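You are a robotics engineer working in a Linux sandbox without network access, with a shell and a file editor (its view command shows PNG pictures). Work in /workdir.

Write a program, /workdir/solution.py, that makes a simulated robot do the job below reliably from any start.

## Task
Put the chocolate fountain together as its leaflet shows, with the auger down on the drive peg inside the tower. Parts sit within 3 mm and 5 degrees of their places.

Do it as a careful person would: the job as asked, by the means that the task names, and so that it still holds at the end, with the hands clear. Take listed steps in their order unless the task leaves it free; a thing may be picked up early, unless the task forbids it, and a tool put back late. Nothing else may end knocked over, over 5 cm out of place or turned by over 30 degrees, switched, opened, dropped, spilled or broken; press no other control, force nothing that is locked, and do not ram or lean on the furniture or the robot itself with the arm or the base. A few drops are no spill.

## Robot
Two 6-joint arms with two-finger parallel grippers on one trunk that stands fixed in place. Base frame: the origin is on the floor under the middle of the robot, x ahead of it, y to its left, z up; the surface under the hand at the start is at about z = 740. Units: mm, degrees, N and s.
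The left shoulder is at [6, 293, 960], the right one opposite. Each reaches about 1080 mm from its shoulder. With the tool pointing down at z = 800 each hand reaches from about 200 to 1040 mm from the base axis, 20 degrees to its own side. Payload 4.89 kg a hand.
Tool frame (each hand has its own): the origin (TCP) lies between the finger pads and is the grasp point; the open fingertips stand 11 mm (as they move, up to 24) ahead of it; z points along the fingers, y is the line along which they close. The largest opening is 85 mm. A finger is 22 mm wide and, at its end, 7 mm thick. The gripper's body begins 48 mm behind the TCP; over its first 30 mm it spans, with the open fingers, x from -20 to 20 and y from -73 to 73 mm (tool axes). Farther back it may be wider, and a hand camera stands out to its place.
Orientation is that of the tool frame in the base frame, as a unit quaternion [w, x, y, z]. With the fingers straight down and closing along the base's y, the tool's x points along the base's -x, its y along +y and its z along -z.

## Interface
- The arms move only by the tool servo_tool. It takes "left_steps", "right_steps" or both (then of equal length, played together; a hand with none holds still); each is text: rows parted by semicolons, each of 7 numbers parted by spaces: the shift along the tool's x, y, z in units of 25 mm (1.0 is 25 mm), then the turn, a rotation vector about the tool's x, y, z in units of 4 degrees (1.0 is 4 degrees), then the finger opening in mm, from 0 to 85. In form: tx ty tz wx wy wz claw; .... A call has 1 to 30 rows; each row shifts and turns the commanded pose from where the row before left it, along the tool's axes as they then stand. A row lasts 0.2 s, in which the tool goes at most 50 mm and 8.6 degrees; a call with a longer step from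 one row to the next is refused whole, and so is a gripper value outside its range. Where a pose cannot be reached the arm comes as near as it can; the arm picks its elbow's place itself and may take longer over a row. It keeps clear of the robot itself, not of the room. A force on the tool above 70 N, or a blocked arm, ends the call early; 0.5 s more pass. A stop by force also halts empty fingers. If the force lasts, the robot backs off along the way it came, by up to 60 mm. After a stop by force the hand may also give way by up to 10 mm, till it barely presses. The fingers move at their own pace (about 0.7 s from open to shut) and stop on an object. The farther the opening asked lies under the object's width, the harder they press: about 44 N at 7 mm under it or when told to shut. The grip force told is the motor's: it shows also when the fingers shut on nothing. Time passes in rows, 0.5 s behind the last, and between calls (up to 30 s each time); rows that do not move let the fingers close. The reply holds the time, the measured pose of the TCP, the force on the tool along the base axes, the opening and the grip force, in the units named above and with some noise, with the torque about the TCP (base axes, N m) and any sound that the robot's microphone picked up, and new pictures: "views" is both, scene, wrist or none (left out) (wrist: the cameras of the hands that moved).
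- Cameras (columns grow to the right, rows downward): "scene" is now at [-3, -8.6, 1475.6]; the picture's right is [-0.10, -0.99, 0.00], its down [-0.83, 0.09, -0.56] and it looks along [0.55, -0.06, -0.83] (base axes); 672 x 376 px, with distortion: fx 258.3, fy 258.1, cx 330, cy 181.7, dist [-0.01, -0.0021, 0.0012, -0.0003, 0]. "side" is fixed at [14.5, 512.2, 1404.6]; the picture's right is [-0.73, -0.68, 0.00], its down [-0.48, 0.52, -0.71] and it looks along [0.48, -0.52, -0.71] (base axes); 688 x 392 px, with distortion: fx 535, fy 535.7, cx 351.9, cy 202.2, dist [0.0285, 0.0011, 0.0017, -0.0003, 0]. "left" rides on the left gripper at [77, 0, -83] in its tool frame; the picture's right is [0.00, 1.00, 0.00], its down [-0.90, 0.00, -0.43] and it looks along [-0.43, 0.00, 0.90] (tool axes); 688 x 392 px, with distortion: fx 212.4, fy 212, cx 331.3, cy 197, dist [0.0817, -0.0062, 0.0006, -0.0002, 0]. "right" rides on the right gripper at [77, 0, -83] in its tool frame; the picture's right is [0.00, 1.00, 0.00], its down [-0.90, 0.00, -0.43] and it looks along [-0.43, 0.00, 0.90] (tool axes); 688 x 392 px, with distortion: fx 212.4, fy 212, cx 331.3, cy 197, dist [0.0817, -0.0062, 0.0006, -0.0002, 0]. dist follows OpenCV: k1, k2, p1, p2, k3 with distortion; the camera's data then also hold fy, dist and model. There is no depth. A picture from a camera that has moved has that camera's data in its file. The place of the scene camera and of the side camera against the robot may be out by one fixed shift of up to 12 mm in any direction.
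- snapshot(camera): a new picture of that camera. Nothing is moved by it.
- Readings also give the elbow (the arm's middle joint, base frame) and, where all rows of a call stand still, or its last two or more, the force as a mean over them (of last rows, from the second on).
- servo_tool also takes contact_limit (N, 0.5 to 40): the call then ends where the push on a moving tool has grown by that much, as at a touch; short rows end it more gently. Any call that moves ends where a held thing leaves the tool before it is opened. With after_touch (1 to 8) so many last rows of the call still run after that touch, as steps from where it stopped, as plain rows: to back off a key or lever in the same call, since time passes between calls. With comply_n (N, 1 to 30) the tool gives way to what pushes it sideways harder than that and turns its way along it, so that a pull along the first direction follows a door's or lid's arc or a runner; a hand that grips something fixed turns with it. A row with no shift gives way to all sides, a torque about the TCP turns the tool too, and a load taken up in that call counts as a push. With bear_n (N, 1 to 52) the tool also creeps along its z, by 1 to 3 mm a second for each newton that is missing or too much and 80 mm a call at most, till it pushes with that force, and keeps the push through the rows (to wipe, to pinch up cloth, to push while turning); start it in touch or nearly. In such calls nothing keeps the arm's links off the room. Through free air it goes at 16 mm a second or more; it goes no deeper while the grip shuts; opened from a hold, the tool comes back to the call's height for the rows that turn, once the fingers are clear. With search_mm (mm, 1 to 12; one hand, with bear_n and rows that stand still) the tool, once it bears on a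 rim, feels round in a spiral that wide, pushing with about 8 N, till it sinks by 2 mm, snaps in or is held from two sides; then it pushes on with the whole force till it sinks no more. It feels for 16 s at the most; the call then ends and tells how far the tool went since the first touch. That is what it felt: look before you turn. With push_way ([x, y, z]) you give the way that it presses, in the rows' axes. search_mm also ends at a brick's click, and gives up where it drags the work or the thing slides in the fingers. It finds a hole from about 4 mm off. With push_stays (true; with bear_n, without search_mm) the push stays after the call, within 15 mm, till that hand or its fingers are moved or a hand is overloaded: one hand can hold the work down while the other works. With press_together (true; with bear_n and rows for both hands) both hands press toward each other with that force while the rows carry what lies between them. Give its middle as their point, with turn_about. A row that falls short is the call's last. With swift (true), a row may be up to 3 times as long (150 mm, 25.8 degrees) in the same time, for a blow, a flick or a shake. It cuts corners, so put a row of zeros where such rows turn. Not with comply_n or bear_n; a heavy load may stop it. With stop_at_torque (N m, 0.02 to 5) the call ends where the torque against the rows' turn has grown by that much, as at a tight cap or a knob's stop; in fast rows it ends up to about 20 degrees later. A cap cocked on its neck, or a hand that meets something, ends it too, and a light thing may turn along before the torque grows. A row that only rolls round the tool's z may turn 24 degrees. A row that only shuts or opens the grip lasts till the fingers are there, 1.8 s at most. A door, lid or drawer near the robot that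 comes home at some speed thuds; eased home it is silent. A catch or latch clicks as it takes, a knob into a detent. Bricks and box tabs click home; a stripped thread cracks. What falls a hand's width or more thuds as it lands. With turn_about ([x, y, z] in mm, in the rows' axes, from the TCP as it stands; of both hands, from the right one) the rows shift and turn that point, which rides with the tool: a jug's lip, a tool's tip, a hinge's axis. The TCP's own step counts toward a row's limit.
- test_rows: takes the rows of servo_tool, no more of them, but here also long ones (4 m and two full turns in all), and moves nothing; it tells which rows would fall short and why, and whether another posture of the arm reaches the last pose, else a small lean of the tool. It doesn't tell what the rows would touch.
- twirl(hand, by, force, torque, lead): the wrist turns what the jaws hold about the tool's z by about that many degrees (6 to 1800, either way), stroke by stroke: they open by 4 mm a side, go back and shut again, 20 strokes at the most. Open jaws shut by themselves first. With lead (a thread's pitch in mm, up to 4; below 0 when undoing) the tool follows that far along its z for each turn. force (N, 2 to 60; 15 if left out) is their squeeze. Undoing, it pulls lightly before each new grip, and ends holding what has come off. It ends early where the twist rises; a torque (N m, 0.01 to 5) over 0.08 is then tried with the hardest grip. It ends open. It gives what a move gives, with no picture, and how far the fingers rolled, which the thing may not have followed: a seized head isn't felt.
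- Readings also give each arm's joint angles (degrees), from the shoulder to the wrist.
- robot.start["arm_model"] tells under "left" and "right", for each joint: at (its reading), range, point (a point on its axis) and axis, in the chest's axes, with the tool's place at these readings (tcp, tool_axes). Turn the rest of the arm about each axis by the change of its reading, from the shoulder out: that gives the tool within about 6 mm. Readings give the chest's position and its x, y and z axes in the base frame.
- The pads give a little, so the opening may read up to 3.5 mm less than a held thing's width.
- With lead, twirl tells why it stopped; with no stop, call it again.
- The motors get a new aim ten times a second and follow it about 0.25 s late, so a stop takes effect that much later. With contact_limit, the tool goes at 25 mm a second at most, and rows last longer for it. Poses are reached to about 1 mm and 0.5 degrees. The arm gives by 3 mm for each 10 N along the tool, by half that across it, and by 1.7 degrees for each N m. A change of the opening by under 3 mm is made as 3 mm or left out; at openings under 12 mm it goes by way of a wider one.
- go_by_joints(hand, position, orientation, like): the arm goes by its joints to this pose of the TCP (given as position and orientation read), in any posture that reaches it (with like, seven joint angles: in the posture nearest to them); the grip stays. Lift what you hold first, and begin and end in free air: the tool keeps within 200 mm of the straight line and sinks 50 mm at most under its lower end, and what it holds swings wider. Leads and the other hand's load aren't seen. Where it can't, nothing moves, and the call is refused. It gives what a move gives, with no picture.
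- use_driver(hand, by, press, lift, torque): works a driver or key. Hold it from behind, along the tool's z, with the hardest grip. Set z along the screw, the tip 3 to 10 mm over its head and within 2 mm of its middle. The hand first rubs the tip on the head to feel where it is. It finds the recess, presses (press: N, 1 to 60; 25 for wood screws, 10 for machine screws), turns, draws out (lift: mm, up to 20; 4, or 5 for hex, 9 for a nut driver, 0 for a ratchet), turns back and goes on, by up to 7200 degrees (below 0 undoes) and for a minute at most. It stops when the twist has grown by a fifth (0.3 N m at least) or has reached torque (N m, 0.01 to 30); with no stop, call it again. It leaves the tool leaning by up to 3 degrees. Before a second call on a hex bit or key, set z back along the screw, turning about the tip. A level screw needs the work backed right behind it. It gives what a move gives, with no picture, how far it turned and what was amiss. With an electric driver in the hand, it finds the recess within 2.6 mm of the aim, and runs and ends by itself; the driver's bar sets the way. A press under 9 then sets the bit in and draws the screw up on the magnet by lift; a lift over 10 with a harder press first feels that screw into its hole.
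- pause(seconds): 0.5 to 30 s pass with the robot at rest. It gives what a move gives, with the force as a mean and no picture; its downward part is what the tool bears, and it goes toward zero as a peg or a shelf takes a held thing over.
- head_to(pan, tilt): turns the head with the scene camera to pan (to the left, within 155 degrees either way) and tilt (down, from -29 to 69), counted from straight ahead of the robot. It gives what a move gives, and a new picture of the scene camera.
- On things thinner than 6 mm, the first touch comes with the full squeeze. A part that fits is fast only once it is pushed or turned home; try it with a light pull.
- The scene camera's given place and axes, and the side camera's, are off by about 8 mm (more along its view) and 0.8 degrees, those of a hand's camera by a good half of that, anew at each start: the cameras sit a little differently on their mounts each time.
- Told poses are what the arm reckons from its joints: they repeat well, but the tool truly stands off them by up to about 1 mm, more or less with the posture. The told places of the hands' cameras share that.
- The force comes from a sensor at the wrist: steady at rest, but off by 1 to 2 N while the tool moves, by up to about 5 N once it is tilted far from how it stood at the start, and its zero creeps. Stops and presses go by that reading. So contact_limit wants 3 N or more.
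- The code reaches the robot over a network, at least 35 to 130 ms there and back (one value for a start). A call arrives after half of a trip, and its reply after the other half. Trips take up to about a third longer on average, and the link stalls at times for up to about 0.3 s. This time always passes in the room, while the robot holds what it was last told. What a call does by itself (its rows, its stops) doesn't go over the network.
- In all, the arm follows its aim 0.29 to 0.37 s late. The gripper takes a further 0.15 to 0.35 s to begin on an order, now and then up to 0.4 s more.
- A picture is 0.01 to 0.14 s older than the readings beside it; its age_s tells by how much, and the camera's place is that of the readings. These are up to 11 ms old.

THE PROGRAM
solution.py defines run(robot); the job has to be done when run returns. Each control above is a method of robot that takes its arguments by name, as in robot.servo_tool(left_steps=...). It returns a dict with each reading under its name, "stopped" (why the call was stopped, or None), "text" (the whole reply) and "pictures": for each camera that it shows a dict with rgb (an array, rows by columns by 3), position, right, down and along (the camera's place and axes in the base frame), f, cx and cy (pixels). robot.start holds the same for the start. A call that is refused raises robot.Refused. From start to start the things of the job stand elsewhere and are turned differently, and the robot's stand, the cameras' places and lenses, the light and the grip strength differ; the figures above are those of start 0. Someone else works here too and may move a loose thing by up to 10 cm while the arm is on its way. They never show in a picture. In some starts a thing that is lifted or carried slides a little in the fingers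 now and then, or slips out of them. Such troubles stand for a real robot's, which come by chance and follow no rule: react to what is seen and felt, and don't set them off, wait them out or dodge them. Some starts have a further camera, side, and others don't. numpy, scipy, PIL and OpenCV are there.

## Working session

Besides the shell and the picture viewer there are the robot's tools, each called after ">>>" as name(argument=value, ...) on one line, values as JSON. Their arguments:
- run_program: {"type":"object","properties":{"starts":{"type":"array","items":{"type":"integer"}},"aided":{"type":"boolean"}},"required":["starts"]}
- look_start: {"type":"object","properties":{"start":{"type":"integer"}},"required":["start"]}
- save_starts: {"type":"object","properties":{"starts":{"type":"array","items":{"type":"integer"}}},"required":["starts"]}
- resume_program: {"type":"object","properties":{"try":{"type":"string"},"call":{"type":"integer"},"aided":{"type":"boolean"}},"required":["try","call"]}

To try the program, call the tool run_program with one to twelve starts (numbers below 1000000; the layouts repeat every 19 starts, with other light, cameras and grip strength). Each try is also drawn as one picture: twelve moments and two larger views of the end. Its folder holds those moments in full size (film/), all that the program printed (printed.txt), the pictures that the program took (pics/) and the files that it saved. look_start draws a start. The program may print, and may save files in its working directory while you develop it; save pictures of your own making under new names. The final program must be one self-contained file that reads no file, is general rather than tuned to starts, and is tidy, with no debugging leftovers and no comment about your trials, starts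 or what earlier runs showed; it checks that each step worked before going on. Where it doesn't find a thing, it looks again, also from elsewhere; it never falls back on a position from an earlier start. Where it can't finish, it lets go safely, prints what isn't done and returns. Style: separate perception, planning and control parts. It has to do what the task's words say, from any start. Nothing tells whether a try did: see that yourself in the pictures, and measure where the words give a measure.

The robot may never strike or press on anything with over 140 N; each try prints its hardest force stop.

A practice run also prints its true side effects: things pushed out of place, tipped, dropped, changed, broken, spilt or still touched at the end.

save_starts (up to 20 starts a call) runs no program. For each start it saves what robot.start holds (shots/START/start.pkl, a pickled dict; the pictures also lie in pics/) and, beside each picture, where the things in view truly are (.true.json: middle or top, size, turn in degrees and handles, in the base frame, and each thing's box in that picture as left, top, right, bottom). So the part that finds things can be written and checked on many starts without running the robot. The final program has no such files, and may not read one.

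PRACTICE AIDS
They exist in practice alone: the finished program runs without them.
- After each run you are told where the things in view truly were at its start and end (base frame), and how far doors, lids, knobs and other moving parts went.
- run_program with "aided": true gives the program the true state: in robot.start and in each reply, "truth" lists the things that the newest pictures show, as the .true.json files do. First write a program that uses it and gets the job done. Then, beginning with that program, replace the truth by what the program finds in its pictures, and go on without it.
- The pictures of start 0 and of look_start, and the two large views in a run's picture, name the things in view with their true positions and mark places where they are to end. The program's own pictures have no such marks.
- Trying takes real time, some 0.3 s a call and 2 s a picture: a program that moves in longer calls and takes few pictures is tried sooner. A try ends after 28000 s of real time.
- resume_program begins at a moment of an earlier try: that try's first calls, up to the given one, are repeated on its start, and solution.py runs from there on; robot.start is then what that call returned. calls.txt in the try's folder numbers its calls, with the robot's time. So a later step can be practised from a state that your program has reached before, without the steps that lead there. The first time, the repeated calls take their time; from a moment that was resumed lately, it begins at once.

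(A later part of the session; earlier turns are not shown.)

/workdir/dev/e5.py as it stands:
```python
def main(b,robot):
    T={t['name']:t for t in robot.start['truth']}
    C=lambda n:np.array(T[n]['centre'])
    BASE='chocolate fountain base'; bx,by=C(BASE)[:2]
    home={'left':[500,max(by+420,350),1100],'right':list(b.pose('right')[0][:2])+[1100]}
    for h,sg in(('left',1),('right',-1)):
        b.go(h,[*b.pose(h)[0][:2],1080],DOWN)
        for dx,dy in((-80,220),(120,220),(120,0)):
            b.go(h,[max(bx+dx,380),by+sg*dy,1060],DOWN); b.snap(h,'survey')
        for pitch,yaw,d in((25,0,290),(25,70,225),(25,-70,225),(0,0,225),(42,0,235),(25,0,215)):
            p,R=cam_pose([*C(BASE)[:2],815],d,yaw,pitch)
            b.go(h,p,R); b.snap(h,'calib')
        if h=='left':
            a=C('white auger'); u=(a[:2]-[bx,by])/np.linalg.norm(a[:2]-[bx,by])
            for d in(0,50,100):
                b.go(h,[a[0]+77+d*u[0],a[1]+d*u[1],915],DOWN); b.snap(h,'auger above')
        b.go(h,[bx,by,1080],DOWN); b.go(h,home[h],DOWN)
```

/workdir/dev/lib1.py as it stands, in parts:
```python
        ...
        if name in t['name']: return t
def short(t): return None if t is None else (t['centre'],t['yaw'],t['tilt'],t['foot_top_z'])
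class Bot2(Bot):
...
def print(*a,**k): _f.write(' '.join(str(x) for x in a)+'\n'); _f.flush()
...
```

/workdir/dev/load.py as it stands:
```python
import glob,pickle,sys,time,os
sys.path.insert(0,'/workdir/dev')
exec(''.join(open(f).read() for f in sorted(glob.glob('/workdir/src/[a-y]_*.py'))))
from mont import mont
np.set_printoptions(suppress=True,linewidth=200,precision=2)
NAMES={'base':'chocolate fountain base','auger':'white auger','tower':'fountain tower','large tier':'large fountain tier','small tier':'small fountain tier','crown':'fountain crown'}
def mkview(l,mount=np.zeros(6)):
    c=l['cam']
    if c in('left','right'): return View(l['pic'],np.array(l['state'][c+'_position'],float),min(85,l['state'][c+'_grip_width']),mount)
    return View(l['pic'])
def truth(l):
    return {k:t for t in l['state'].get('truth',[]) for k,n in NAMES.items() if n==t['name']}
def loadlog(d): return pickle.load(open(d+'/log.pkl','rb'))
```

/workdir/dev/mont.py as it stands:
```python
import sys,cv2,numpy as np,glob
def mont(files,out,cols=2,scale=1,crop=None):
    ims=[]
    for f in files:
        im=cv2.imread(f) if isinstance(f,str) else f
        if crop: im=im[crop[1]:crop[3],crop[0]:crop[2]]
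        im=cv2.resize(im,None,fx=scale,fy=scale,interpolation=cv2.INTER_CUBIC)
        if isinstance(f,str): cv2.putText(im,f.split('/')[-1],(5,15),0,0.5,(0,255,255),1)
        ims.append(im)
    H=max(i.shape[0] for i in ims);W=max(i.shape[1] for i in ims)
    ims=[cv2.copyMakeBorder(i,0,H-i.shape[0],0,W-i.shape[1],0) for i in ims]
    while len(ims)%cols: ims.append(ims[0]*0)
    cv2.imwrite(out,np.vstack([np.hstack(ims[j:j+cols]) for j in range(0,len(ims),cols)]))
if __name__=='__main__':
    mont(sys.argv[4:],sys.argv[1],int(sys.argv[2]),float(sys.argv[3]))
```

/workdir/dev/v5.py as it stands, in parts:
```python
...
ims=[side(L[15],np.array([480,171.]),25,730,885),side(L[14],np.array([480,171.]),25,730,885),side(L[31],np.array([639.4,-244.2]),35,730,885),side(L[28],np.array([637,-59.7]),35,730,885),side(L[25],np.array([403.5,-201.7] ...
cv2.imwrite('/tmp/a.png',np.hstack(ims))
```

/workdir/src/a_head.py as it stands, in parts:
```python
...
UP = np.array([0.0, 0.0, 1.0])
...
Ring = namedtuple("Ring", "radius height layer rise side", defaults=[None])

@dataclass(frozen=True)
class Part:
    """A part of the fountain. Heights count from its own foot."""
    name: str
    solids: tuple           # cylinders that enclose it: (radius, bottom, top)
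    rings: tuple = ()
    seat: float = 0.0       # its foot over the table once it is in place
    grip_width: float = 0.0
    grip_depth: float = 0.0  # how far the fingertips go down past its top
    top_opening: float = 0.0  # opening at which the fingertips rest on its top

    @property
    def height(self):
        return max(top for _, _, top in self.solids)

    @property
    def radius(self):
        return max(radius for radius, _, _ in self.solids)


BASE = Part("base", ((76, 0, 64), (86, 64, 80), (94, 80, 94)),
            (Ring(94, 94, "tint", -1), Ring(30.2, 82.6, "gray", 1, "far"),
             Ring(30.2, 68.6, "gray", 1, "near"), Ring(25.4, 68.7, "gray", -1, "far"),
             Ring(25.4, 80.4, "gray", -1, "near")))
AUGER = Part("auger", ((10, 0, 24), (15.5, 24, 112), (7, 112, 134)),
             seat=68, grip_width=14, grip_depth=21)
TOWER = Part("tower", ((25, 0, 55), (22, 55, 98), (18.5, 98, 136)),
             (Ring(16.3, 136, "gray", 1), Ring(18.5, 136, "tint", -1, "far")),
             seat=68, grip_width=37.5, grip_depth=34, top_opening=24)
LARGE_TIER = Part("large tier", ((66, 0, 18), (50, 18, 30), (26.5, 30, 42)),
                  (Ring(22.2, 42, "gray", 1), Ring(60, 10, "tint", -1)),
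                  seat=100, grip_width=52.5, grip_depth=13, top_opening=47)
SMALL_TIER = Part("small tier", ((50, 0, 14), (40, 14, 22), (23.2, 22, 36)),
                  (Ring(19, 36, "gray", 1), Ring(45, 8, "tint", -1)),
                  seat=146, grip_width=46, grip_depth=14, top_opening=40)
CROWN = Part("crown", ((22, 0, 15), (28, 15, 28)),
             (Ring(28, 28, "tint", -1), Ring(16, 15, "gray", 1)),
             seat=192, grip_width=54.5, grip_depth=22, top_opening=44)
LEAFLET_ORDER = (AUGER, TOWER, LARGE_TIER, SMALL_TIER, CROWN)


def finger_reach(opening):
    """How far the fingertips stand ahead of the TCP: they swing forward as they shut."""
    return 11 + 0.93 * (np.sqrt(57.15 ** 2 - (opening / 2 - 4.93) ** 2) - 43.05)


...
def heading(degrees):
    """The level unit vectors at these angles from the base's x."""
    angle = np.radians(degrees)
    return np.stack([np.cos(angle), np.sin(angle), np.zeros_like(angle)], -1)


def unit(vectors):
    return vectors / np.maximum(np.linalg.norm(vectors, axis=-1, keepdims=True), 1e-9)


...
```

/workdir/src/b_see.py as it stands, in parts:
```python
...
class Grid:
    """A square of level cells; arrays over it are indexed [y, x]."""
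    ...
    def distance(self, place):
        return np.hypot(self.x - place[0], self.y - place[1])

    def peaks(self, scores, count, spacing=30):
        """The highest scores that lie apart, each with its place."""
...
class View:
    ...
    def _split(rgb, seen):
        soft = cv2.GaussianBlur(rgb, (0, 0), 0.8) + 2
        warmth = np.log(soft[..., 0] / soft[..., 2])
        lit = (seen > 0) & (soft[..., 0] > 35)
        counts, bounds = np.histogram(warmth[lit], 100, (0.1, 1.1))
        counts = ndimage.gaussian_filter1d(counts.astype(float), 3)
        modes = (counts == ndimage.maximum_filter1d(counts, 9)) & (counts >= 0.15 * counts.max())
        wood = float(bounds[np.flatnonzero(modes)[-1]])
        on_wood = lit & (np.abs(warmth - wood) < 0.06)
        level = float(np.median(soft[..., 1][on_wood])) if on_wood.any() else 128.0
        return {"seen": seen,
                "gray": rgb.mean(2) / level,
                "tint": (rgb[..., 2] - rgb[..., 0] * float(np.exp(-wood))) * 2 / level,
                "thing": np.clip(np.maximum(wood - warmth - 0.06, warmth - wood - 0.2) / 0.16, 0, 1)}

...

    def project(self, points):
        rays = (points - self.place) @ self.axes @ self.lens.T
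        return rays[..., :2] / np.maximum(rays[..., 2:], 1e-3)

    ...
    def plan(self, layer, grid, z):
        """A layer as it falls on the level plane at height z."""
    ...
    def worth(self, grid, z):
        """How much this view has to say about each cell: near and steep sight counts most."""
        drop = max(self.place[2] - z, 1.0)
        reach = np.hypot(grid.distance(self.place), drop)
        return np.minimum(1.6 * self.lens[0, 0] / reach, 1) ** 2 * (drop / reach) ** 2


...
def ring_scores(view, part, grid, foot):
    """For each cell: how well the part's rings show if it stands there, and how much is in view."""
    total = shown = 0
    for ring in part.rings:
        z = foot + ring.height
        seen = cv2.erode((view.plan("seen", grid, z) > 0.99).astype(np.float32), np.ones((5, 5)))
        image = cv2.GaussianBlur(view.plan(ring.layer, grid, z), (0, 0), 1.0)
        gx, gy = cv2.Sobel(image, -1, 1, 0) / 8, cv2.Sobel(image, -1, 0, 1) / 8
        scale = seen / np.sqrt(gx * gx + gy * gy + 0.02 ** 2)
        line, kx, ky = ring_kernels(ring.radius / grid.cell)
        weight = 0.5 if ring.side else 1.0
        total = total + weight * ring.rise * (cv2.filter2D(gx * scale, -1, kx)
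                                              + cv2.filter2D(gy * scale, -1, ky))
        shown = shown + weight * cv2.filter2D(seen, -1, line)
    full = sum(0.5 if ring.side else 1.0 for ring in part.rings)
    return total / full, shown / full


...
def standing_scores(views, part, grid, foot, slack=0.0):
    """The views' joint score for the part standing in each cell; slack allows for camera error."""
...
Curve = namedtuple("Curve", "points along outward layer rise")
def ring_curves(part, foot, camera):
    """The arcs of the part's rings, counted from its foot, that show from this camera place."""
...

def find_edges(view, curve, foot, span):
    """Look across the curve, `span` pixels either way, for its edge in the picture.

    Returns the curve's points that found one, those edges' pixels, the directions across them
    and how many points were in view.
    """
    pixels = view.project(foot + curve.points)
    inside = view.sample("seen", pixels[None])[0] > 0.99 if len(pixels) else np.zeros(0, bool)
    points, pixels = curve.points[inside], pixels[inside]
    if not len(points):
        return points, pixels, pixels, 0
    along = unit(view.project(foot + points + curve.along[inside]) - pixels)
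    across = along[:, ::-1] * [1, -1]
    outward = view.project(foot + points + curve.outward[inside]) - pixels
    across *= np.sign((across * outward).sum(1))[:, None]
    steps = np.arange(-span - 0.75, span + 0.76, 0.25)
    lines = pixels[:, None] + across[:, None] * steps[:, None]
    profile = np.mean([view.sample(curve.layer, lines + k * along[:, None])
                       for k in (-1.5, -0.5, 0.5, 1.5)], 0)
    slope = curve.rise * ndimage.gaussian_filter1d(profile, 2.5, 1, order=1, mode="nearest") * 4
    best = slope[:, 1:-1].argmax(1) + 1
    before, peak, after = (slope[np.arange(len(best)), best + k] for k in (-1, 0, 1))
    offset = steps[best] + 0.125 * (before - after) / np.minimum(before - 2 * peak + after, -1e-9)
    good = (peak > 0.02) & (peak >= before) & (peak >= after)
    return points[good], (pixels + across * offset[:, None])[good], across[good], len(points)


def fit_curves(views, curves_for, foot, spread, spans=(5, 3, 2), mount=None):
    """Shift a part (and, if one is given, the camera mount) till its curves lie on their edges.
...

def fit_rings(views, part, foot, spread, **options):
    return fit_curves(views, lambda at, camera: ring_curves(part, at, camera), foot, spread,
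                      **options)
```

```bash
cd /workdir; cat > /tmp/t4.py <<'EOF'
exec(open('/workdir/dev/load.py').read())
import dataclasses
M=pickle.load(open('/tmp/M.pkl','rb'))
ims=[]
alt={'tower':[(Ring(16.3,136,'gray',1),),(Ring(18.5,136,'tint',-1,'far'),)],
'large tier':[(Ring(22.2,42,'gray',1),),(Ring(26.5,42,'gray',-1,'far'),)],
'small tier':[(Ring(19,36,'gray',1),),(Ring(23.2,36,'gray',-1,'far'),)],
'crown':[(Ring(28,28,'tint',-1),),(Ring(26,28,'gray',1),),(Ring(16,15,'gray',1),)]}
for p in LEAFLET_ORDER[1:]:
  for d in sorted(glob.glob('/workdir/runs/006_*')):
    L=loadlog(d)
    for l in L:
        if l['tag']==NAMES[p.name]+' over':
            T=truth(l); m,bf=M[d,l['cam']]; v=mkview(l,m); c=np.array([*T[p.name]['centre'][:2],740.])
            g=Grid(c,130,1.5); pk=g.peaks(standing_scores([v],p,g,740),2)
            o=[]
            for rings in alt[p.name]:
                f,sh,_=fit_rings([v],dataclasses.replace(p,rings=rings),np.append(pk[0][1],bf[2]),[5,5,0.01])
                o.append((f[:2]-c[:2],round(float(sh),2)))
            print(p.name,d[-1],l['cam'][0],round(l['state'][l['cam']+'_position'][2]),[round(a,2) for a,q in pk],(pk[0][1]-c[:2]),o)
            im=(np.clip(v.layers['gray']*130,0,255)).astype(np.uint8); K=3; im=cv2.cvtColor(cv2.resize(im,None,fx=K,fy=K,interpolation=cv2.INTER_CUBIC),cv2.COLOR_GRAY2BGR)
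            for cu in ring_curves(p,c,v.place):
                for q in v.project(c+cu.points)[::3]: cv2.circle(im,tuple(((q+.5)*K).astype(int)),1,(0,255,0),-1)
            u,w=((v.project(c+[0,0,p.height*0.7]))*K).astype(int); ims.append(im[max(w-150,0):w+150,u-150:u+150])
mont(ims,'/tmp/a.png',6)
EOF
python /tmp/t4.py | sed 's/array//g'
```

```text
tower 1 r 925 [0.69, 0.48] [0. 0.] [(([ 0.24, -0.89]), 1.0), (([-1.18, -0.73]), 0.3)]
tower 2 r 925 [0.68, 0.43] [1.5 0. ] [(([ 1.33, -0.22]), 1.0), (([1.27, 0.16]), 0.17)]
tower 3 l 927 [0.7, 0.39] [-1.5  0. ] [(([-0.97, -0.12]), 1.0), (([-1.55, -0.31]), 0.42)]
tower 4 l 926 [0.7, 0.44] [-1.5  0. ] [(([-0.58,  0.37]), 1.0), (([-2.23, -0.07]), 0.4)]
tower 5 r 925 [0.72, 0.48] [-1.5  0. ] [(([-0.77,  0.12]), 1.0), (([-2.26,  0.34]), 0.38)]
tower 6 r 926 [0.7, 0.44] [-1.5  0. ] [(([ 0.03, -0.23]), 0.93), (([ 4.18, -0.25]), 0.05)]
large tier 1 l 832 [0.74, 0.26] [-1.5  0. ] [(([-0.62, -0.24]), 1.0), (([ 2.12, -0.34]), 0.17)]
large tier 2 l 831 [0.71, 0.25] [-1.5  1.5] [(([-0.29,  0.07]), 1.0), (([2.1 , 0.04]), 0.2)]
large tier 3 l 830 [0.73, 0.27] [-1.5  0. ] [(([ 0.31, -0.33]), 1.0), (([ 3.67, -0.28]), 0.15)]
large tier 4 l 832 [0.73, 0.26] [-1.5  0. ] [(([-0.04,  0.22]), 1.0), (([2.33, 0.31]), 0.2)]
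large tier 5 l 832 [0.74, 0.32] [-1.5  0. ] [(([-0.56, -0.8 ]), 1.0), (([-0.96, -0.07]), 0.23)]
large tier 6 l 834 [0.73, 0.27] [-1.5  1.5] [(([0.32, 0.65]), 1.0), (([3.1 , 0.62]), 0.2)]
small tier 1 r 825 [0.75, 0.32] [-1.5  0. ] [(([-0.49, -0.8 ]), 1.0), (([ 0.67, -0.74]), 0.3)]
small tier 2 r 828 [0.74, 0.28] [0. 0.] [(([1.07, 0.27]), 1.0), (([1.52, 0.56]), 0.3)]
small tier 3 r 826 [0.75, 0.26] [-1.5  0. ] [(([-0.38, -0.01]), 1.0), (([0.65, 0.01]), 0.3)]
small tier 4 r 826 [0.76, 0.25] [0. 0.] [(([0.37, 0.05]), 1.0), (([-0.44,  0.16]), 0.42)]
small tier 5 r 826 [0.75, 0.25] [-1.5  0. ] [(([-0.76, -0.34]), 1.0), (([-0.55, -0.09]), 0.33)]
small tier 6 r 826 [0.73, 0.26] [-1.5  0. ] [(([-0.55, -0.18]), 1.0), (([-0.67,  0.03]), 0.15)]
crown 1 r 818 [0.74, 0.37] [-1.5 -1.5] [(([ 0.61, -0.62]), 1.0), (([ 0.6 , -0.55]), 1.0), (([ 0.79, -0.5 ]), 0.63)]
crown 2 r 819 [0.74, 0.26] [0. 0.] [(([ 1.21, -0.04]), 0.97), (([0.92, 0.02]), 0.82), (([ 1.2 , -0.13]), 0.81)]
crown 3 r 818 [0.73, 0.4] [-1.5 -1.5] [(([-0.48,  0.16]), 1.0), (([-0.48, -0.08]), 1.0), (([-1.34, -4.8 ]), 0.57)]
crown 4 r 818 [0.78, 0.28] [0. 0.] [(([ 0.36, -0.16]), 1.0), (([ 0.44, -0.27]), 0.73), (([ 0.46, -0.26]), 0.62)]
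crown 5 r 818 [0.75, 0.29] [-3.  0.] [(([-0.68, -0.43]), 1.0), (([-1.  , -0.39]), 0.81), (([-0.73, -0.49]), 0.68)]
crown 6 r 818 [0.72, 0.27] [-1.5  0. ] [(([ 0.41, -0.47]), 0.93), (([ 0.11, -0.35]), 0.8), (([ 0.43, -0.46]), 0.84)]
```

View /tmp/a.png

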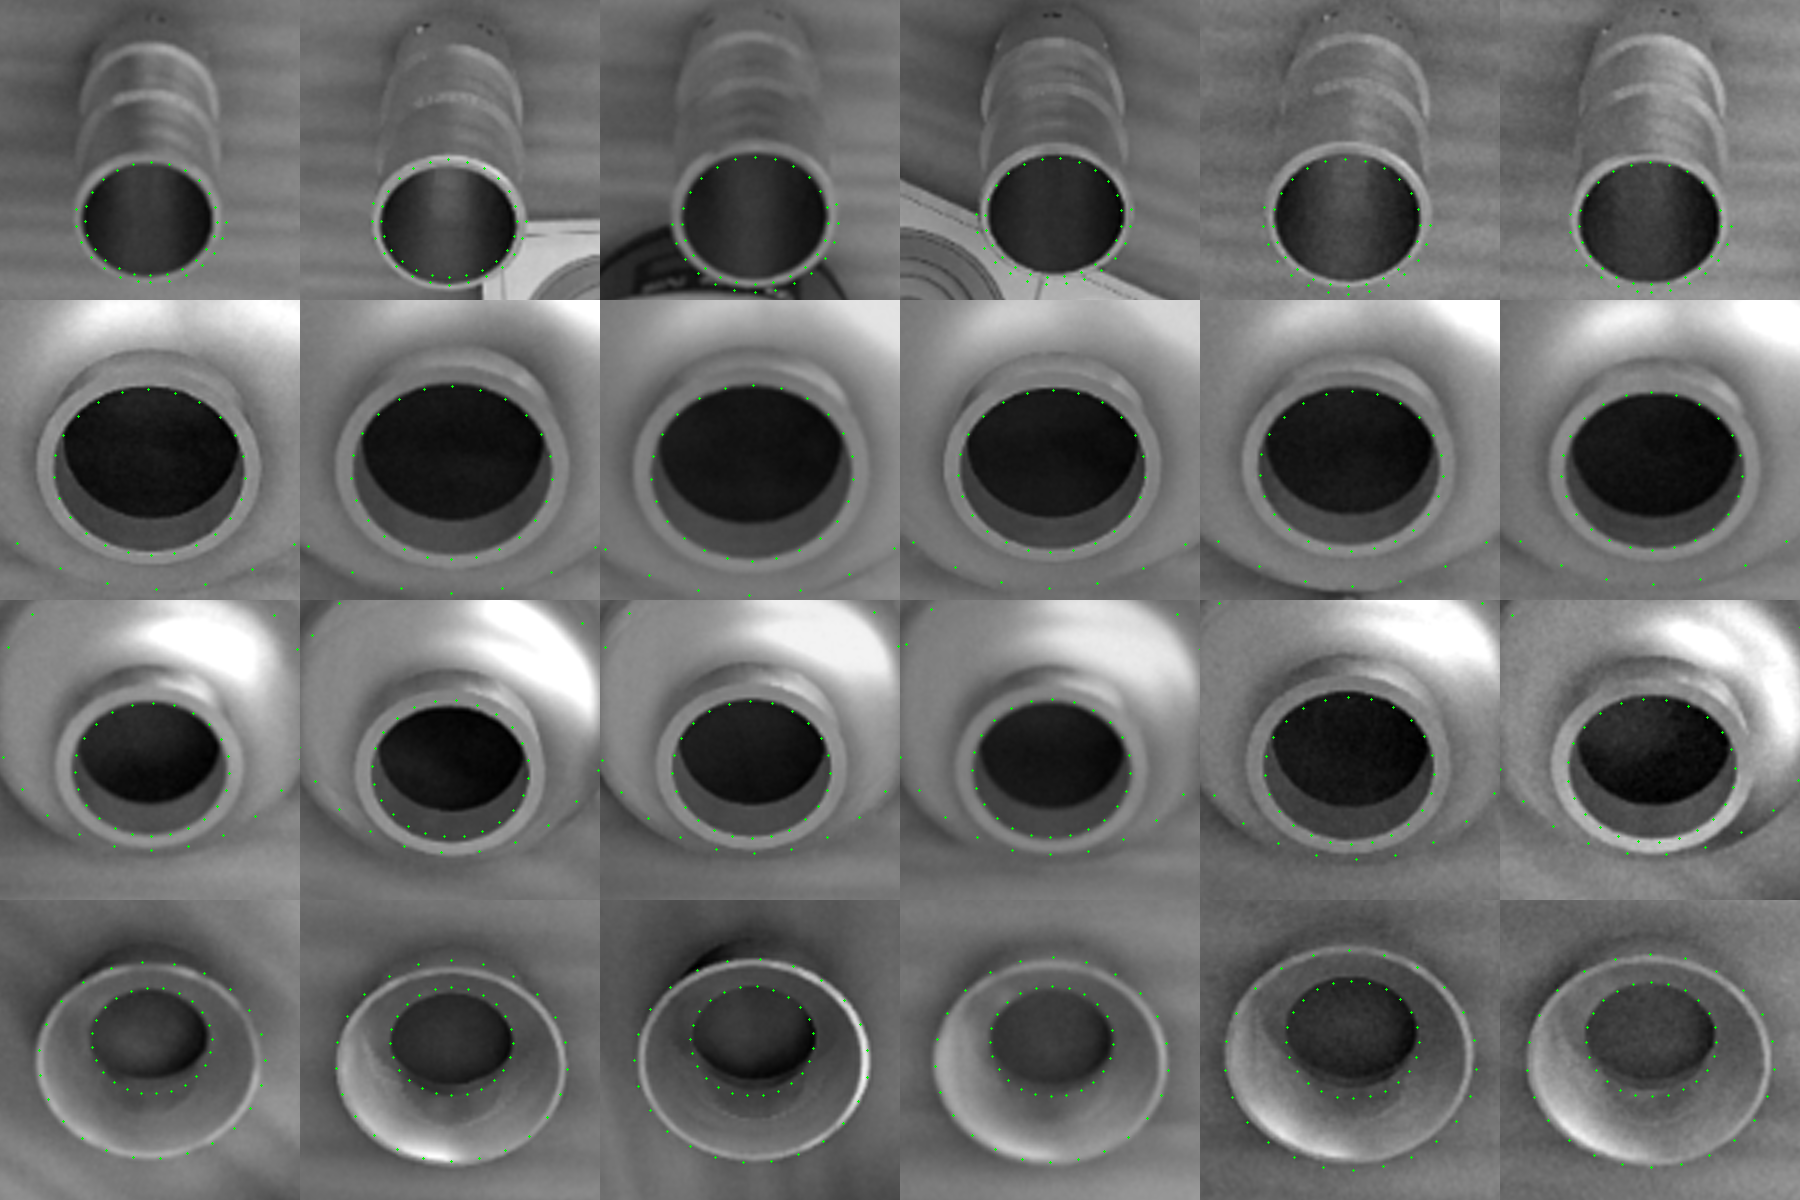

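```bash
cd /workdir; python - <<'EOF'
import re
s=open('src/b_see.py').read()
s=s.replace('''                "gray": rgb.mean(2) / level,
''','''                "gray": rgb.mean(2) / level,
                "pale": rgb.min(2) / level,
''')
open('src/b_see.py','w').write(s)
EOF
cat > /tmp/t5.py <<'EOF'
exec(open('/workdir/dev/load.py').read())
import dataclasses
M=pickle.load(open('/tmp/M.pkl','rb'))
ims=[];p=AUGER
alt=[(Ring(7,134,'pale',-1),),(Ring(15.5,99,'pale',-1),)]
for d in sorted(glob.glob('/workdir/runs/00[67]_*')):
    L=loadlog(d)
    for l in L:
        T=truth(l)
        if l['tag'] in('white auger over','auger above','white auger check') and T['auger']['tilt']<20:
            m,bf=M[d,l['cam']]; v=mkview(l,m); c=np.array([*T[p.name]['centre'][:2],T['auger']['foot_top_z'][0]])
            g=Grid(c,130,1.5); pk=g.peaks(standing_scores([v],p,g,740),2)
            o=[]
            for rings in alt:
                f,sh,_=fit_rings([v],dataclasses.replace(p,rings=rings),c+[1,1,bf[2]-740],[5,5,0.01])
                o.append((f[:2]-c[:2],round(float(sh),2)))
            print(l['tag'],d[-2:],l['cam'][0],round(l['state'][l['cam']+'_position'][2]),[round(a,2) for a,q in pk],(pk[0][1]-c[:2]),o,bf[:2]-T['base']['centre'][:2])
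            im=(np.clip(v.layers['pale']*150,0,255)).astype(np.uint8); K=4; im=cv2.cvtColor(cv2.resize(im,None,fx=K,fy=K,interpolation=cv2.INTER_CUBIC),cv2.COLOR_GRAY2BGR)
            for cu in ring_curves(dataclasses.replace(p,rings=alt[0]),c,v.place):
                for q in v.project(c+cu.points)[::6]: cv2.circle(im,tuple(((q+.5)*K).astype(int)),1,(0,255,0),-1)
            u,w=((v.project(c+[0,0,p.height*0.7]))*K).astype(int)
            if w>0: ims.append(im[max(w-150,0):w+200,u-150:u+150])
mont(ims,'/tmp/a.png',6)
EOF
python /tmp/t5.py | sed 's/array//g'
```

```text
white auger over t1 l 923 [0.85, 0.82] [-1.5 -1.5] [(([-0.04,  0.87]), 0.31), (([0.76, 0.47]), 0.42)] [-0.67 -0.17]
white auger check t1 l 1015 [0.34, 0.33] [129.   31.5] [(([2.53, 1.99]), 0.5), (([0.13, 0.85]), 0.54)] [-0.67 -0.17]
white auger over t2 l 923 [0.85, 0.8] [-3.  0.] [(([-2.78, -0.19]), 0.82), (([1.4 , 0.13]), 0.4)] [ 0.33 -0.25]
white auger check t2 l 1014 [0.39, 0.33] [ -39. -129.] [(([-0.43,  0.67]), 0.46), (([ 3.06, -0.16]), 0.51)] [ 0.33 -0.25]
white auger over t3 l 923 [0.85, 0.81] [-3.  -1.5] [(([0.68, 3.06]), 0.46), (([ 1.14, -0.04]), 0.39)] [ 0.14 -0.03]
white auger check t3 l 1015 [0.57, 0.43] [-129.    31.5] [(([2.45, 1.85]), 0.43), (([1.21, 0.38]), 0.49)] [ 0.14 -0.03]
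white auger over t4 l 923 [0.85, 0.76] [-3.  0.] [(([-2.24,  0.68]), 0.79), (([1.23, 0.85]), 0.46)] [-0.26  0.47]
white auger check t4 l 1014 [0.34, 0.33] [ 67.5 129. ] [(([-3.04,  0.1 ]), 0.46), (([1.43, 0.63]), 0.47)] [-0.26  0.47]
white auger over t6 l 933 [0.86, 0.83] [-109.5  -64.5] [(([-2.46, -0.11]), 0.67), (([ 0.22, -0.4 ]), 0.42)] [ 0.45 -0.24]
white auger check t6 l 1015 [0.76, 0.33] [ -33. -129.] [(([2.12, 2.46]), 0.53), (([ 0.46, -0.06]), 0.47)] [ 0.45 -0.24]
auger above 16 l 913 [0.86, 0.72] [1.5 6. ] [(([0.93, 0.74]), 0.47), (([0.86, 0.61]), 0.79)] [-0.17 -0.38]
auger above 16 l 915 [0.85, 0.84] [4.5 1.5] [(([1., 1.]), 0.0), (([2.61, 2.16]), 0.57)] [-0.17 -0.38]
auger above 16 l 915 [0.86, 0.85] [118.5  78. ] [(([1., 1.]), 0.0), (([1., 1.]), 0.0)] [-0.17 -0.38]
```

View /tmp/a.png

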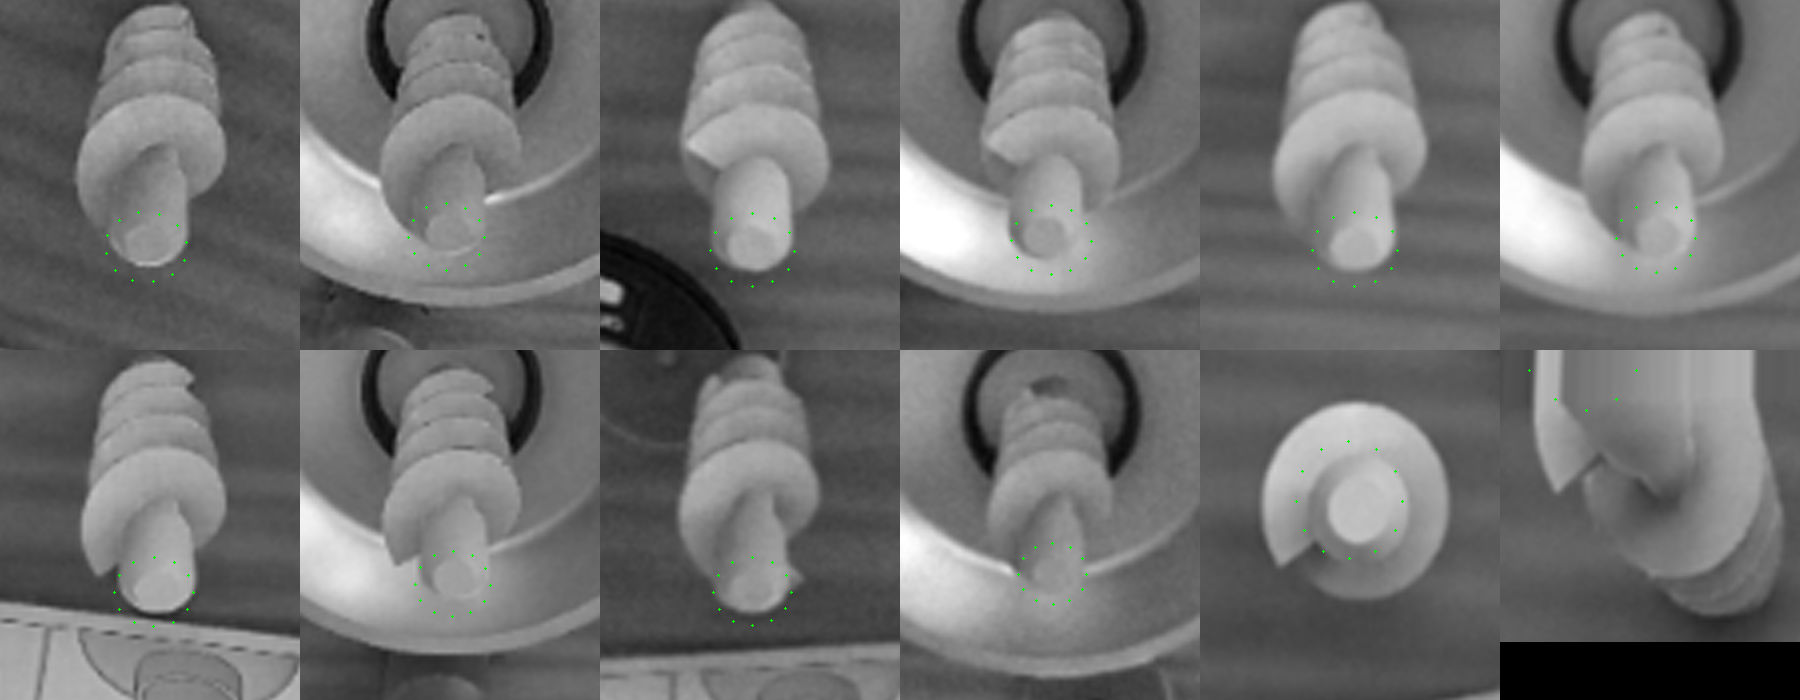

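```bash
cd /workdir; python - <<'EOF'
s=open('src/a_head.py').read()
a=s.index('@dataclass(frozen=True)'); b=s.index('LEAFLET_ORDER')
s=s[:a]+'''@dataclass(frozen=True)
class Part:
    """A part of the fountain. Heights count from its own foot."""
    name: str
    solids: tuple             # cylinders that enclose it: (radius, bottom, top)
    rings: tuple = ()         # sharp edges, to measure its place by
    outline: tuple = ()       # rough edges that help to tell it from other things
    seat: float = 0.0         # its foot over the table once it is in place
    grip_width: float = 0.0
    grip_depth: float = 0.0   # how far the fingertips go down past its top to take it
    top_opening: float = 0.0  # the opening at which the fingertips can rest on its top

    @property
    def height(self):
        return max(top for _, _, top in self.solids)

    @property
    def radius(self):
        return max(radius for radius, _, _ in self.solids)


BASE = Part("base", ((76, 0, 64), (86, 64, 80), (94, 80, 94)),
            rings=(Ring(94, 94, "tint", -1), Ring(30.2, 82.6, "gray", 1, "far"),
                   Ring(30.2, 68.6, "gray", 1, "near"), Ring(25.4, 68.7, "gray", -1, "far"),
                   Ring(25.4, 80.4, "gray", -1, "near")))
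AUGER = Part("auger", ((10, 0, 24), (15.5, 24, 112), (7, 112, 134)),
             rings=(Ring(7, 129.5, "pale", -1, "far"),),
             seat=68, grip_width=14, grip_depth=21)
TOWER = Part("tower", ((25, 0, 55), (22, 55, 98), (18.5, 98, 136)),
             rings=(Ring(16.3, 136, "gray", 1),), outline=(Ring(18.5, 136, "tint", -1, "far"),),
             seat=68, grip_width=37.5, grip_depth=34, top_opening=24)
LARGE_TIER = Part("large tier", ((66, 0, 18), (50, 18, 30), (26.5, 30, 42)),
                  rings=(Ring(22.2, 42, "gray", 1),), outline=(Ring(60, 10, "tint", -1),),
                  seat=100, grip_width=52.5, grip_depth=13, top_opening=47)
SMALL_TIER = Part("small tier", ((50, 0, 14), (40, 14, 22), (23.2, 22, 36)),
                  rings=(Ring(19, 36, "gray", 1),), outline=(Ring(45, 8, "tint", -1),),
                  seat=146, grip_width=46, grip_depth=14, top_opening=40)
CROWN = Part("crown", ((22, 0, 15), (28, 15, 28)),
             rings=(Ring(28, 28, "tint", -1),), outline=(Ring(16, 15, "gray", 1),),
             seat=192, grip_width=54.5, grip_depth=22, top_opening=44)
FLIGHT_RADIUS, FLIGHT_START, FLIGHT_PITCH, FLIGHT_TURNS, SHAFT_RADIUS = 15.5, 25.0, 24.6, 3.5, 5.0
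'''+s[b:]
s=s.replace('''def finger_reach''','''# Where a part is: the middle of its foot and the unit vector from its foot toward its top.
Placement = namedtuple("Placement", "foot axis", defaults=[UP])


def finger_reach''')
open('src/a_head.py','w').write(s)
s=open('src/b_see.py').read()
s=s.replace('''    total = shown = 0
    for ring in part.rings:
        z = foot''','''    total = shown = full = 0
    for ring in part.rings + part.outline:
        z = foot''')
s=s.replace('''        shown = shown + weight * cv2.filter2D(seen, -1, line)
    full = sum(0.5 if ring.side else 1.0 for ring in part.rings)
''','''        shown = shown + weight * cv2.filter2D(seen, -1, line)
        full += weight
''')
s=s.replace('''def find_edges(''','''def flight_curve(phase, foot, camera):
    """What shows of the rim of a standing auger's flight, which begins at the angle `phase`."""
    turns = np.arange(0.01, FLIGHT_TURNS, 1 / 60)
    outward = heading(phase + 360 * turns)
    keep = (outward @ (camera - foot) > FLIGHT_RADIUS + 5) | (turns > FLIGHT_TURNS - 1)
    out, heights = outward[keep], FLIGHT_START + FLIGHT_PITCH * turns[keep]
    along = unit(np.cross(UP, out) * 2 * np.pi * FLIGHT_RADIUS + FLIGHT_PITCH * UP)
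    return Curve(FLIGHT_RADIUS * out + heights[:, None] * UP, along, out, "pale", -1)


def find_edges(''')
open('src/b_see.py','w').write(s)
EOF
cat > /tmp/t5.py <<'EOF'
exec(open('/workdir/dev/load.py').read())
M=pickle.load(open('/tmp/M.pkl','rb'))
ims=[];p=AUGER
for d in sorted(glob.glob('/workdir/runs/00[67]_*')):
    L=loadlog(d)
    for l in L:
        T=truth(l)
        if l['tag'] in('white auger over','auger above') and T['auger']['tilt']<20:
            m,bf=M[d,l['cam']]; v=mkview(l,m); c=np.array([*T[p.name]['centre'][:2],T['auger']['foot_top_z'][0]])
            if v.project(c+[0,0,134])[1]<10: continue
            off=bf-[*T['base']['centre'][:2],740]
            f,sh,_=fit_curves([v],lambda at,cam:[flight_curve(T['auger']['yaw'],at,cam)],c+off,[.3,.3,5])
            f2,sh2,_=fit_curves([v],lambda at,cam:ring_curves(p,at,cam),c+off,[.01,.01,5])
            t0=time.time()
            R=[(fit_curves([v],lambda at,cam:[flight_curve(ph,at,cam)]+ring_curves(p,at,cam),c+off+[2,2,0],[5,5,5]),ph) for ph in range(0,360,15)]
            R.sort(key=lambda r:-r[0][1])
            print(l['tag'],d[-2:],f-c-off,round(sh,2),f2-c-off,round(sh2,2),T['auger']['yaw']%360,[(r[1],round(float(r[0][1]),2),r[0][0]-c-off) for r in R[:3]],round(R[-1][0][1],2),round(time.time()-t0,1))
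            im=(np.clip(v.layers['pale']*150,0,255)).astype(np.uint8); K=5; im=cv2.cvtColor(cv2.resize(im,None,fx=K,fy=K,interpolation=cv2.INTER_CUBIC),cv2.COLOR_GRAY2BGR)
            for cu in ring_curves(p,c,v.place)+[flight_curve(T['auger']['yaw'],c,v.place)]:
                for q in v.project(c+off+cu.points)[::2]: cv2.circle(im,tuple(((q+.5)*K).astype(int)),1,(0,255,0),-1)
            u,w=((v.project(c+[0,0,p.height*0.7]))*K).astype(int)
            ims.append(im[max(w-200,0):w+250,u-150:u+150])
mont(ims,'/tmp/a.png',6)
EOF
python /tmp/t5.py | sed 's/array//g'
```

```text
white auger over t1 [ 1.02  0.61 -1.48] 0.88 [-0.    0.    0.67] 0.95 169.0 [(180, 0.9, ([ 1.27,  0.61, -1.43])), (165, 0.9, ([ 0.9 ,  0.51, -1.06])), (195, 0.89, ([ 1.74,  0.76, -2.08]))] 0.57 0.2
white auger over t2 [ 0.3   0.31 -0.87] 0.85 [ 0.   0.  -0.2] 0.98 54.0 [(60, 0.88, ([ 0.45,  0.22, -0.92])), (45, 0.86, ([ 0.14,  0.22, -0.62])), (75, 0.86, ([ 0.89,  0.26, -1.47]))] 0.55 0.2
white auger over t3 [ 0.53  0.09 -0.82] 0.8 [-0.   -0.   -0.44] 0.95 168.0 [(165, 0.87, ([ 0.76,  0.06, -1.61])), (150, 0.86, ([ 0.45,  0.05, -1.34])), (180, 0.83, ([ 1.08,  0.09, -1.93]))] 0.54 0.3
white auger over t4 [ 1.25  0.29 -0.99] 0.86 [-0.    0.    1.29] 0.95 129.0 [(150, 0.9, ([ 1.66,  0.3 , -1.25])), (165, 0.9, ([ 2.17,  0.33, -2.03])), (120, 0.89, ([ 0.99,  0.24, -0.42]))] 0.59 0.2
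white auger over t6 [ 0.25 -0.04 -0.17] 0.84 [-0.    0.   -0.22] 0.92 225.0 [(195, 0.9, ([-0.42,  0.  ,  0.34])), (210, 0.88, ([ 0.08, -0.  , -0.4 ])), (225, 0.88, ([ 0.48, -0.02, -0.93]))] 0.55 0.2
auger above 16 [ 1.34  1.5  -1.63] 0.98 [   0.      0.   -115.06] 0.38 124.0 [(135, 0.75, ([ 1.3 ,  1.47, -1.33])), (120, 0.74, ([ 1.32,  1.49, -2.12])), (105, 0.73, ([ 1.33,  1.5 , -2.93]))] 0.39 0.2
```

View /tmp/a.png

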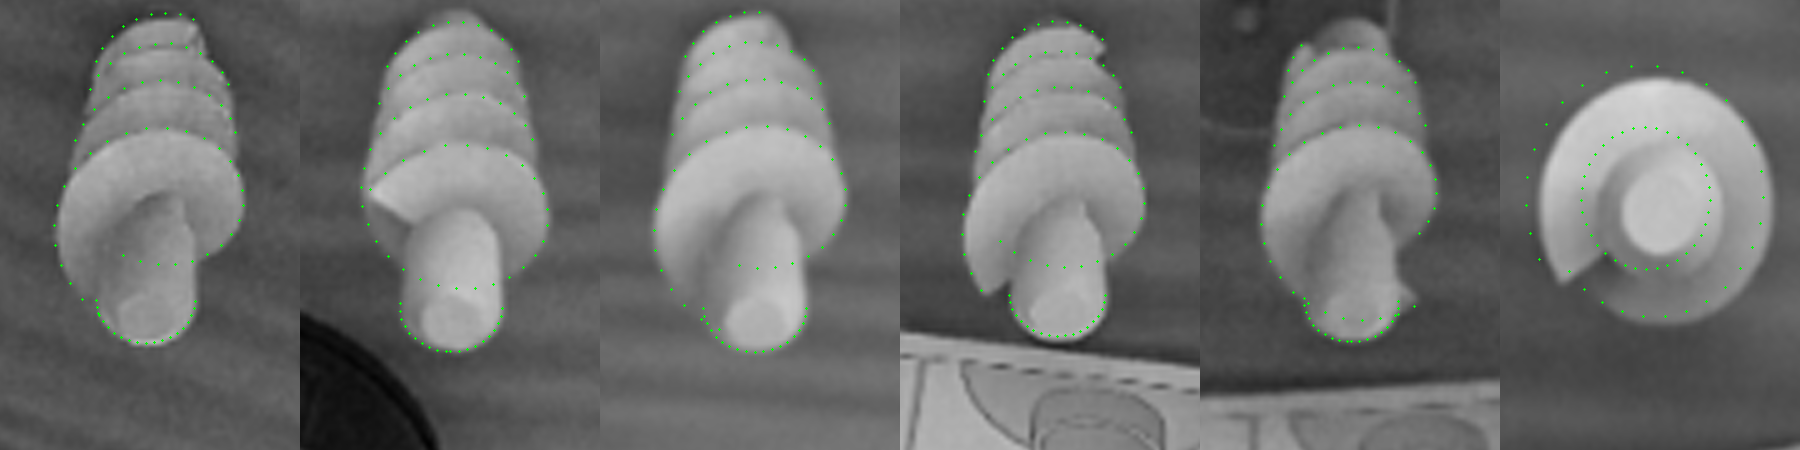

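```bash
cd /workdir; python - <<'EOF'
s=open('src/a_head.py').read()
s=s.replace('''             rings=(Ring(7, 129.5, "pale", -1, "far"),),
             seat=68, grip_width=14''','''             seat=68, grip_width=14''').replace('15.5, 25.0, 24.6','15.5, 24.2, 24.6')
open('src/a_head.py','w').write(s)
s=open('src/b_see.py').read()
s=s[:s.index('def fit_rings(')]
s=s.replace('''    def project(self, points):''','''    def hide(self, part, foot):
        """Leave out of account what this part covers in the picture."""
        rim = heading(np.arange(0, 360, 10.0))
        points = np.concatenate([foot + (radius + 3) * rim + z * UP
                                 for radius, *ends in part.solids for z in ends])
        points = points[(points - self.place) @ self.axes[:, 2] > 20]
        if len(points) > 2:
            hull = cv2.convexHull(np.clip(self.project(points), -9999, 9999).astype(np.int32))
            cv2.fillConvexPoly(self.layers["seen"], hull, 0)

    def project(self, points):''')
s+='''def measure_standing(views, part, foot, spread=(5, 5, 3)):
    """The part's exact foot near a guess, and how much of its edges was found (0 to 1)."""
    if part is not AUGER:
        return fit_curves(views, lambda at, camera: ring_curves(part, at, camera), foot, spread)[:2]
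    fits = [fit_curves(views, lambda at, camera: [flight_curve(phase, at, camera)], foot,
                       (5, 5, 8), spans=(8, 4, 2))[:2] for phase in range(0, 360, 15)]
    return max(fits, key=lambda fit: fit[1])


def calibrate_mount(views, foot):
    """Fit a hand camera's mount and the base's foot together, from several views of the base."""
    return fit_curves(views, lambda at, camera: ring_curves(BASE, at, camera), foot, (10, 10, 3),
                      spans=(10, 6, 4, 3, 2), mount=np.zeros(6))


def side_kernels(part, bearing, cell):
    """Where a lying part surely covers the table, and a band around it that it leaves bare."""
    steps = cell * np.arange(-int(88 / cell), int(88 / cell) + 1)
    x, y = np.meshgrid(steps, steps)
    ahead = heading(bearing)
    along, across = x * ahead[0] + y * ahead[1] + part.height / 2, y * ahead[0] - x * ahead[1]

    def outside(solids):
        return np.min([np.maximum(np.abs(across) - radius, np.maximum(low - along, along - high))
                       for radius, low, high in solids], 0)

    core = [(SHAFT_RADIUS if radius == FLIGHT_RADIUS else radius, low, high)
            for radius, low, high in part.solids]
    gap = outside(part.solids)
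    body = np.clip(0.5 - outside(core) / cell, 0, 1)
    band = np.clip(0.5 + gap / cell, 0, 1) * np.clip(0.5 + (7 - gap) / cell, 0, 1)
    return body / body.sum(), band / band.sum()


def find_lying(views, part, grid, table, bearings):
    """The best matches for the part lying on its side, as (score, placement), best first."""
    z = table + part.radius - 1
    weights = [view.plan("seen", grid, z) * view.worth(grid, z) for view in views]
    image = sum(w * view.plan("thing", grid, z) for w, view in zip(weights, views))
    known = (sum(weights) > 0.02).astype(np.float32)
    image = (known * image / np.maximum(sum(weights), 1e-3)).astype(np.float32)
    maps = []
    for bearing in bearings:
        body, band = side_kernels(part, bearing, grid.cell)
        bare = cv2.filter2D(known - image, -1, band) / (cv2.filter2D(known, -1, band) + 0.1)
        maps.append(cv2.filter2D(image, -1, body) + 1.1 * bare - 1)
    found = []
    for score, middle in grid.peaks(np.max(maps, 0), 3, spacing=60):
        column, row = np.round((middle - grid.corner) / grid.cell).astype(int)
        axis = heading(float(bearings[np.argmax([scores[row, column] for scores in maps])]))
        found.append((score, Placement(np.append(middle, z) - axis * part.height / 2, axis)))
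    return found


def map_table(views, around, table):
    """The table's outline, and columns (x, y, top) of whatever stands on it.

    A point is free where some view sees wood behind it.
    """
    grid = Grid(around, 800, 10)

    def free(z):
        return np.any([(view.plan("seen", grid, z) > 0.99) & (view.plan("thing", grid, z) < 0.15)
                       & (view.worth(grid, z) > 0.01) for view in views], 0)

    bare = ndimage.binary_opening(free(table), np.ones((2, 2)))
    pieces, _ = ndimage.label(ndimage.binary_opening(bare, np.ones((5, 5))))
    top = pieces == np.bincount(pieces[grid.distance(around) < 300])[1:].argmax() + 1
    outline = cv2.convexHull(np.column_stack([grid.x[top], grid.y[top]]).astype(np.float32))[:, 0]
    taken = ~bare & (grid.x > outline[:, 0].min() + 40) & (grid.y > outline[:, 1].min() + 20)
    taken = ndimage.binary_opening(taken, np.ones((2, 2)))
    heights = np.zeros(taken.shape)
    for height in range(20, TALLEST + 1, 20):
        heights[taken] = height
        taken &= ~free(table + height)
    at = heights > 0
    return outline, np.column_stack([grid.x[at], grid.y[at], table + heights[at]])

'''
open('src/b_see.py','w').write(s)
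s=open('src/a_head.py').read()
s=s.replace('''UP = np''','''TALLEST = 280  # the leaflets are the tallest things on the table
UP = np''',1)
open('src/a_head.py','w').write(s)
EOF
cat > /tmp/t6.py <<'EOF'
exec(open('/workdir/dev/load.py').read())
M=pickle.load(open('/tmp/M.pkl','rb')); ims=[]
for d in sorted(glob.glob('/workdir/runs/00[67]_*')):
    L=loadlog(d); T=truth(L[0]); b=np.array([*T['base']['centre'][:2],740.])
    V=[mkview(l,M[d,l['cam']][0]) for l in L if l['tag'] in('calib','survey')]
    t0=time.time()
    out,col=map_table(V+[mkview(L[0])],b,740)
    im=np.zeros((500,640,3),np.uint8); px=lambda x,y:(int(320-(y-b[1])*.45),int(500-(x-150)*.45))
    for x,y,z in col: cv2.circle(im,px(x,y),2,tuple(int(c) for c in cv2.applyColorMap(np.uint8([[(z-740)/280*255]]),cv2.COLORMAP_JET)[0,0]),-1)
    cv2.polylines(im,[np.array([px(*q) for q in out])],True,(255,255,255))
    for p in (BASE,)+LEAFLET_ORDER: cv2.circle(im,px(*T[p.name]['centre'][:2]),int(p.radius*.45),(0,255,0))
    cv2.putText(im,d[-7:],(5,20),0,.6,(255,255,255)); ims.append(im)
    t1=time.time()
    for v in V:
        for p in(BASE,LARGE_TIER,SMALL_TIER,TOWER,CROWN): v.hide(p,np.array([*T[p.name]['centre'][:2],740.]))
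    f=find_lying(V,AUGER,Grid(b,480,2.5),740,np.arange(0,360,7.5))
    a=T['auger']
    print(d[-7:],out.min(0),out.max(0),len(col),a['tilt'],a['yaw'],[(round(s,2),(q.foot+67*q.axis-a['centre']).round(),round(np.degrees(np.arctan2(q.axis[1],q.axis[0])))) for s,q in f],round(t1-t0,1),round(time.time()-t1,1))
    for l in L:
        if l['tag']=='auger above' and a['tilt']>45:
            v=mkview(l,M[d,l['cam']][0])
            for p in(BASE,LARGE_TIER,SMALL_TIER,TOWER,CROWN): v.hide(p,np.array([*T[p.name]['centre'][:2],740.]))
            t0=time.time();g=find_lying([v],AUGER,Grid(a['centre'],100,1),740,np.arange(0,360,2))
            print('     ',[(round(s,2),(q.foot+67*q.axis-a['centre']).round(1),round(np.degrees(np.arctan2(q.axis[1],q.axis[0])))) for s,q in g[:2]],round(time.time()-t0,1))
mont(ims,'/tmp/a.png',3)
EOF
python /tmp/t6.py | sed 's/array//g'
```

```text
_start1 [ 401. -636.] [1181.  744.] 5919 0 169.0 [(0.43, ([-63., 388., -52.]), -90), (0.41, ([130.,  63., -52.]), 90), (0.41, ([-196.,  386.,  -52.]), -90)] 10.4 1.2
_start2 [ 378. -674.] [1198.  726.] 6126 0 54.0 [(0.48, ([352., 187., -52.]), -90), (0.46, ([ 70., 400., -52.]), -90), (0.42, ([360.,   4., -52.]), -90)] 10.5 1.2
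_start3 [ 405. -630.] [1275.  800.] 5906 0 168.0 [(0.49, ([188., -29., -52.]), 82), (0.47, ([-130.,  166.,  -52.]), -90), (0.45, ([ 166., -172.,  -52.]), -98)] 10.1 1.2
_start4 [ 489. -671.] [1339.  749.] 5894 0 129.0 [(0.54, ([101., 106., -52.]), 82), (0.49, ([-234.,  288.,  -52.]), -90), (0.43, ([  71., -100.,  -52.]), 82)] 10.0 1.1
_start5 [ 393. -620.] [1213.  770.] 6120 90 51.0 [(0.73, ([ 2., -2.,  0.]), 142), (0.49, ([-161.,  193.,    0.]), -90), (0.47, ([ 96., -12.,   0.]), 98)] 10.4 1.2
_start6 [ 211. -591.] [1061.  819.] 6223 0 -135.0 [(0.62, ([ 97., 424., -62.]), -90), (0.52, ([ 97., 114., -62.]), -90), (0.44, ([-210.,  378.,  -62.]), 90)] 11.3 1.2
start13 [ 276. -705.] [1056.  635.] 6680 90 -123.0 [(0.75, ([0., 0., 0.]), 150), (0.5, ([226.,   5.,   0.]), -83), (0.44, ([ 270., -215.,    0.]), 105)] 12.0 1.2
      [(0.89, ([2. , 0. , 0.5]), 148), (0.44, ([ 50. , -36. ,   0.5]), -40)] 1.5
      [(0.9, ([3. , 0. , 0.5]), 148), (0.47, ([ 51. , -36. ,   0.5]), -40)] 1.6
      [(0.9, ([2. , 1. , 0.5]), 148), (0.5, ([ 50. , -35. ,   0.5]), -40)] 1.5
start15 [ 286. -641.] [1086.  739.] 7250 90 -118.0 [(0.83, ([2., 0., 0.]), -30), (0.49, ([117.,  76.,   0.]), 98), (0.47, ([-200.,  368.,    0.]), 90)] 12.8 1.2
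      [(0.86, ([0. , 2. , 0.5]), -28), (0.39, ([-54. ,  80. ,   0.5]), 94)] 1.5
      [(0.78, ([ 8. , -2. ,  0.5]), -28), (0.4, ([ 60. , -32. ,   0.5]), -34)] 1.5
      [(0.62, ([ 24. , -10. ,   0.5]), -30), (0.3, ([ 75. , -42. ,   0.5]), -36)] 1.5
start16 [ 117. -583.] [987. 817.] 6840 0 124.0 [(0.79, ([-338., -408.,  -52.]), 90), (0.77, ([-338., -251.,  -52.]), -90), (0.76, ([-338., -316.,  -52.]), 90)] 12.2 1.2
```

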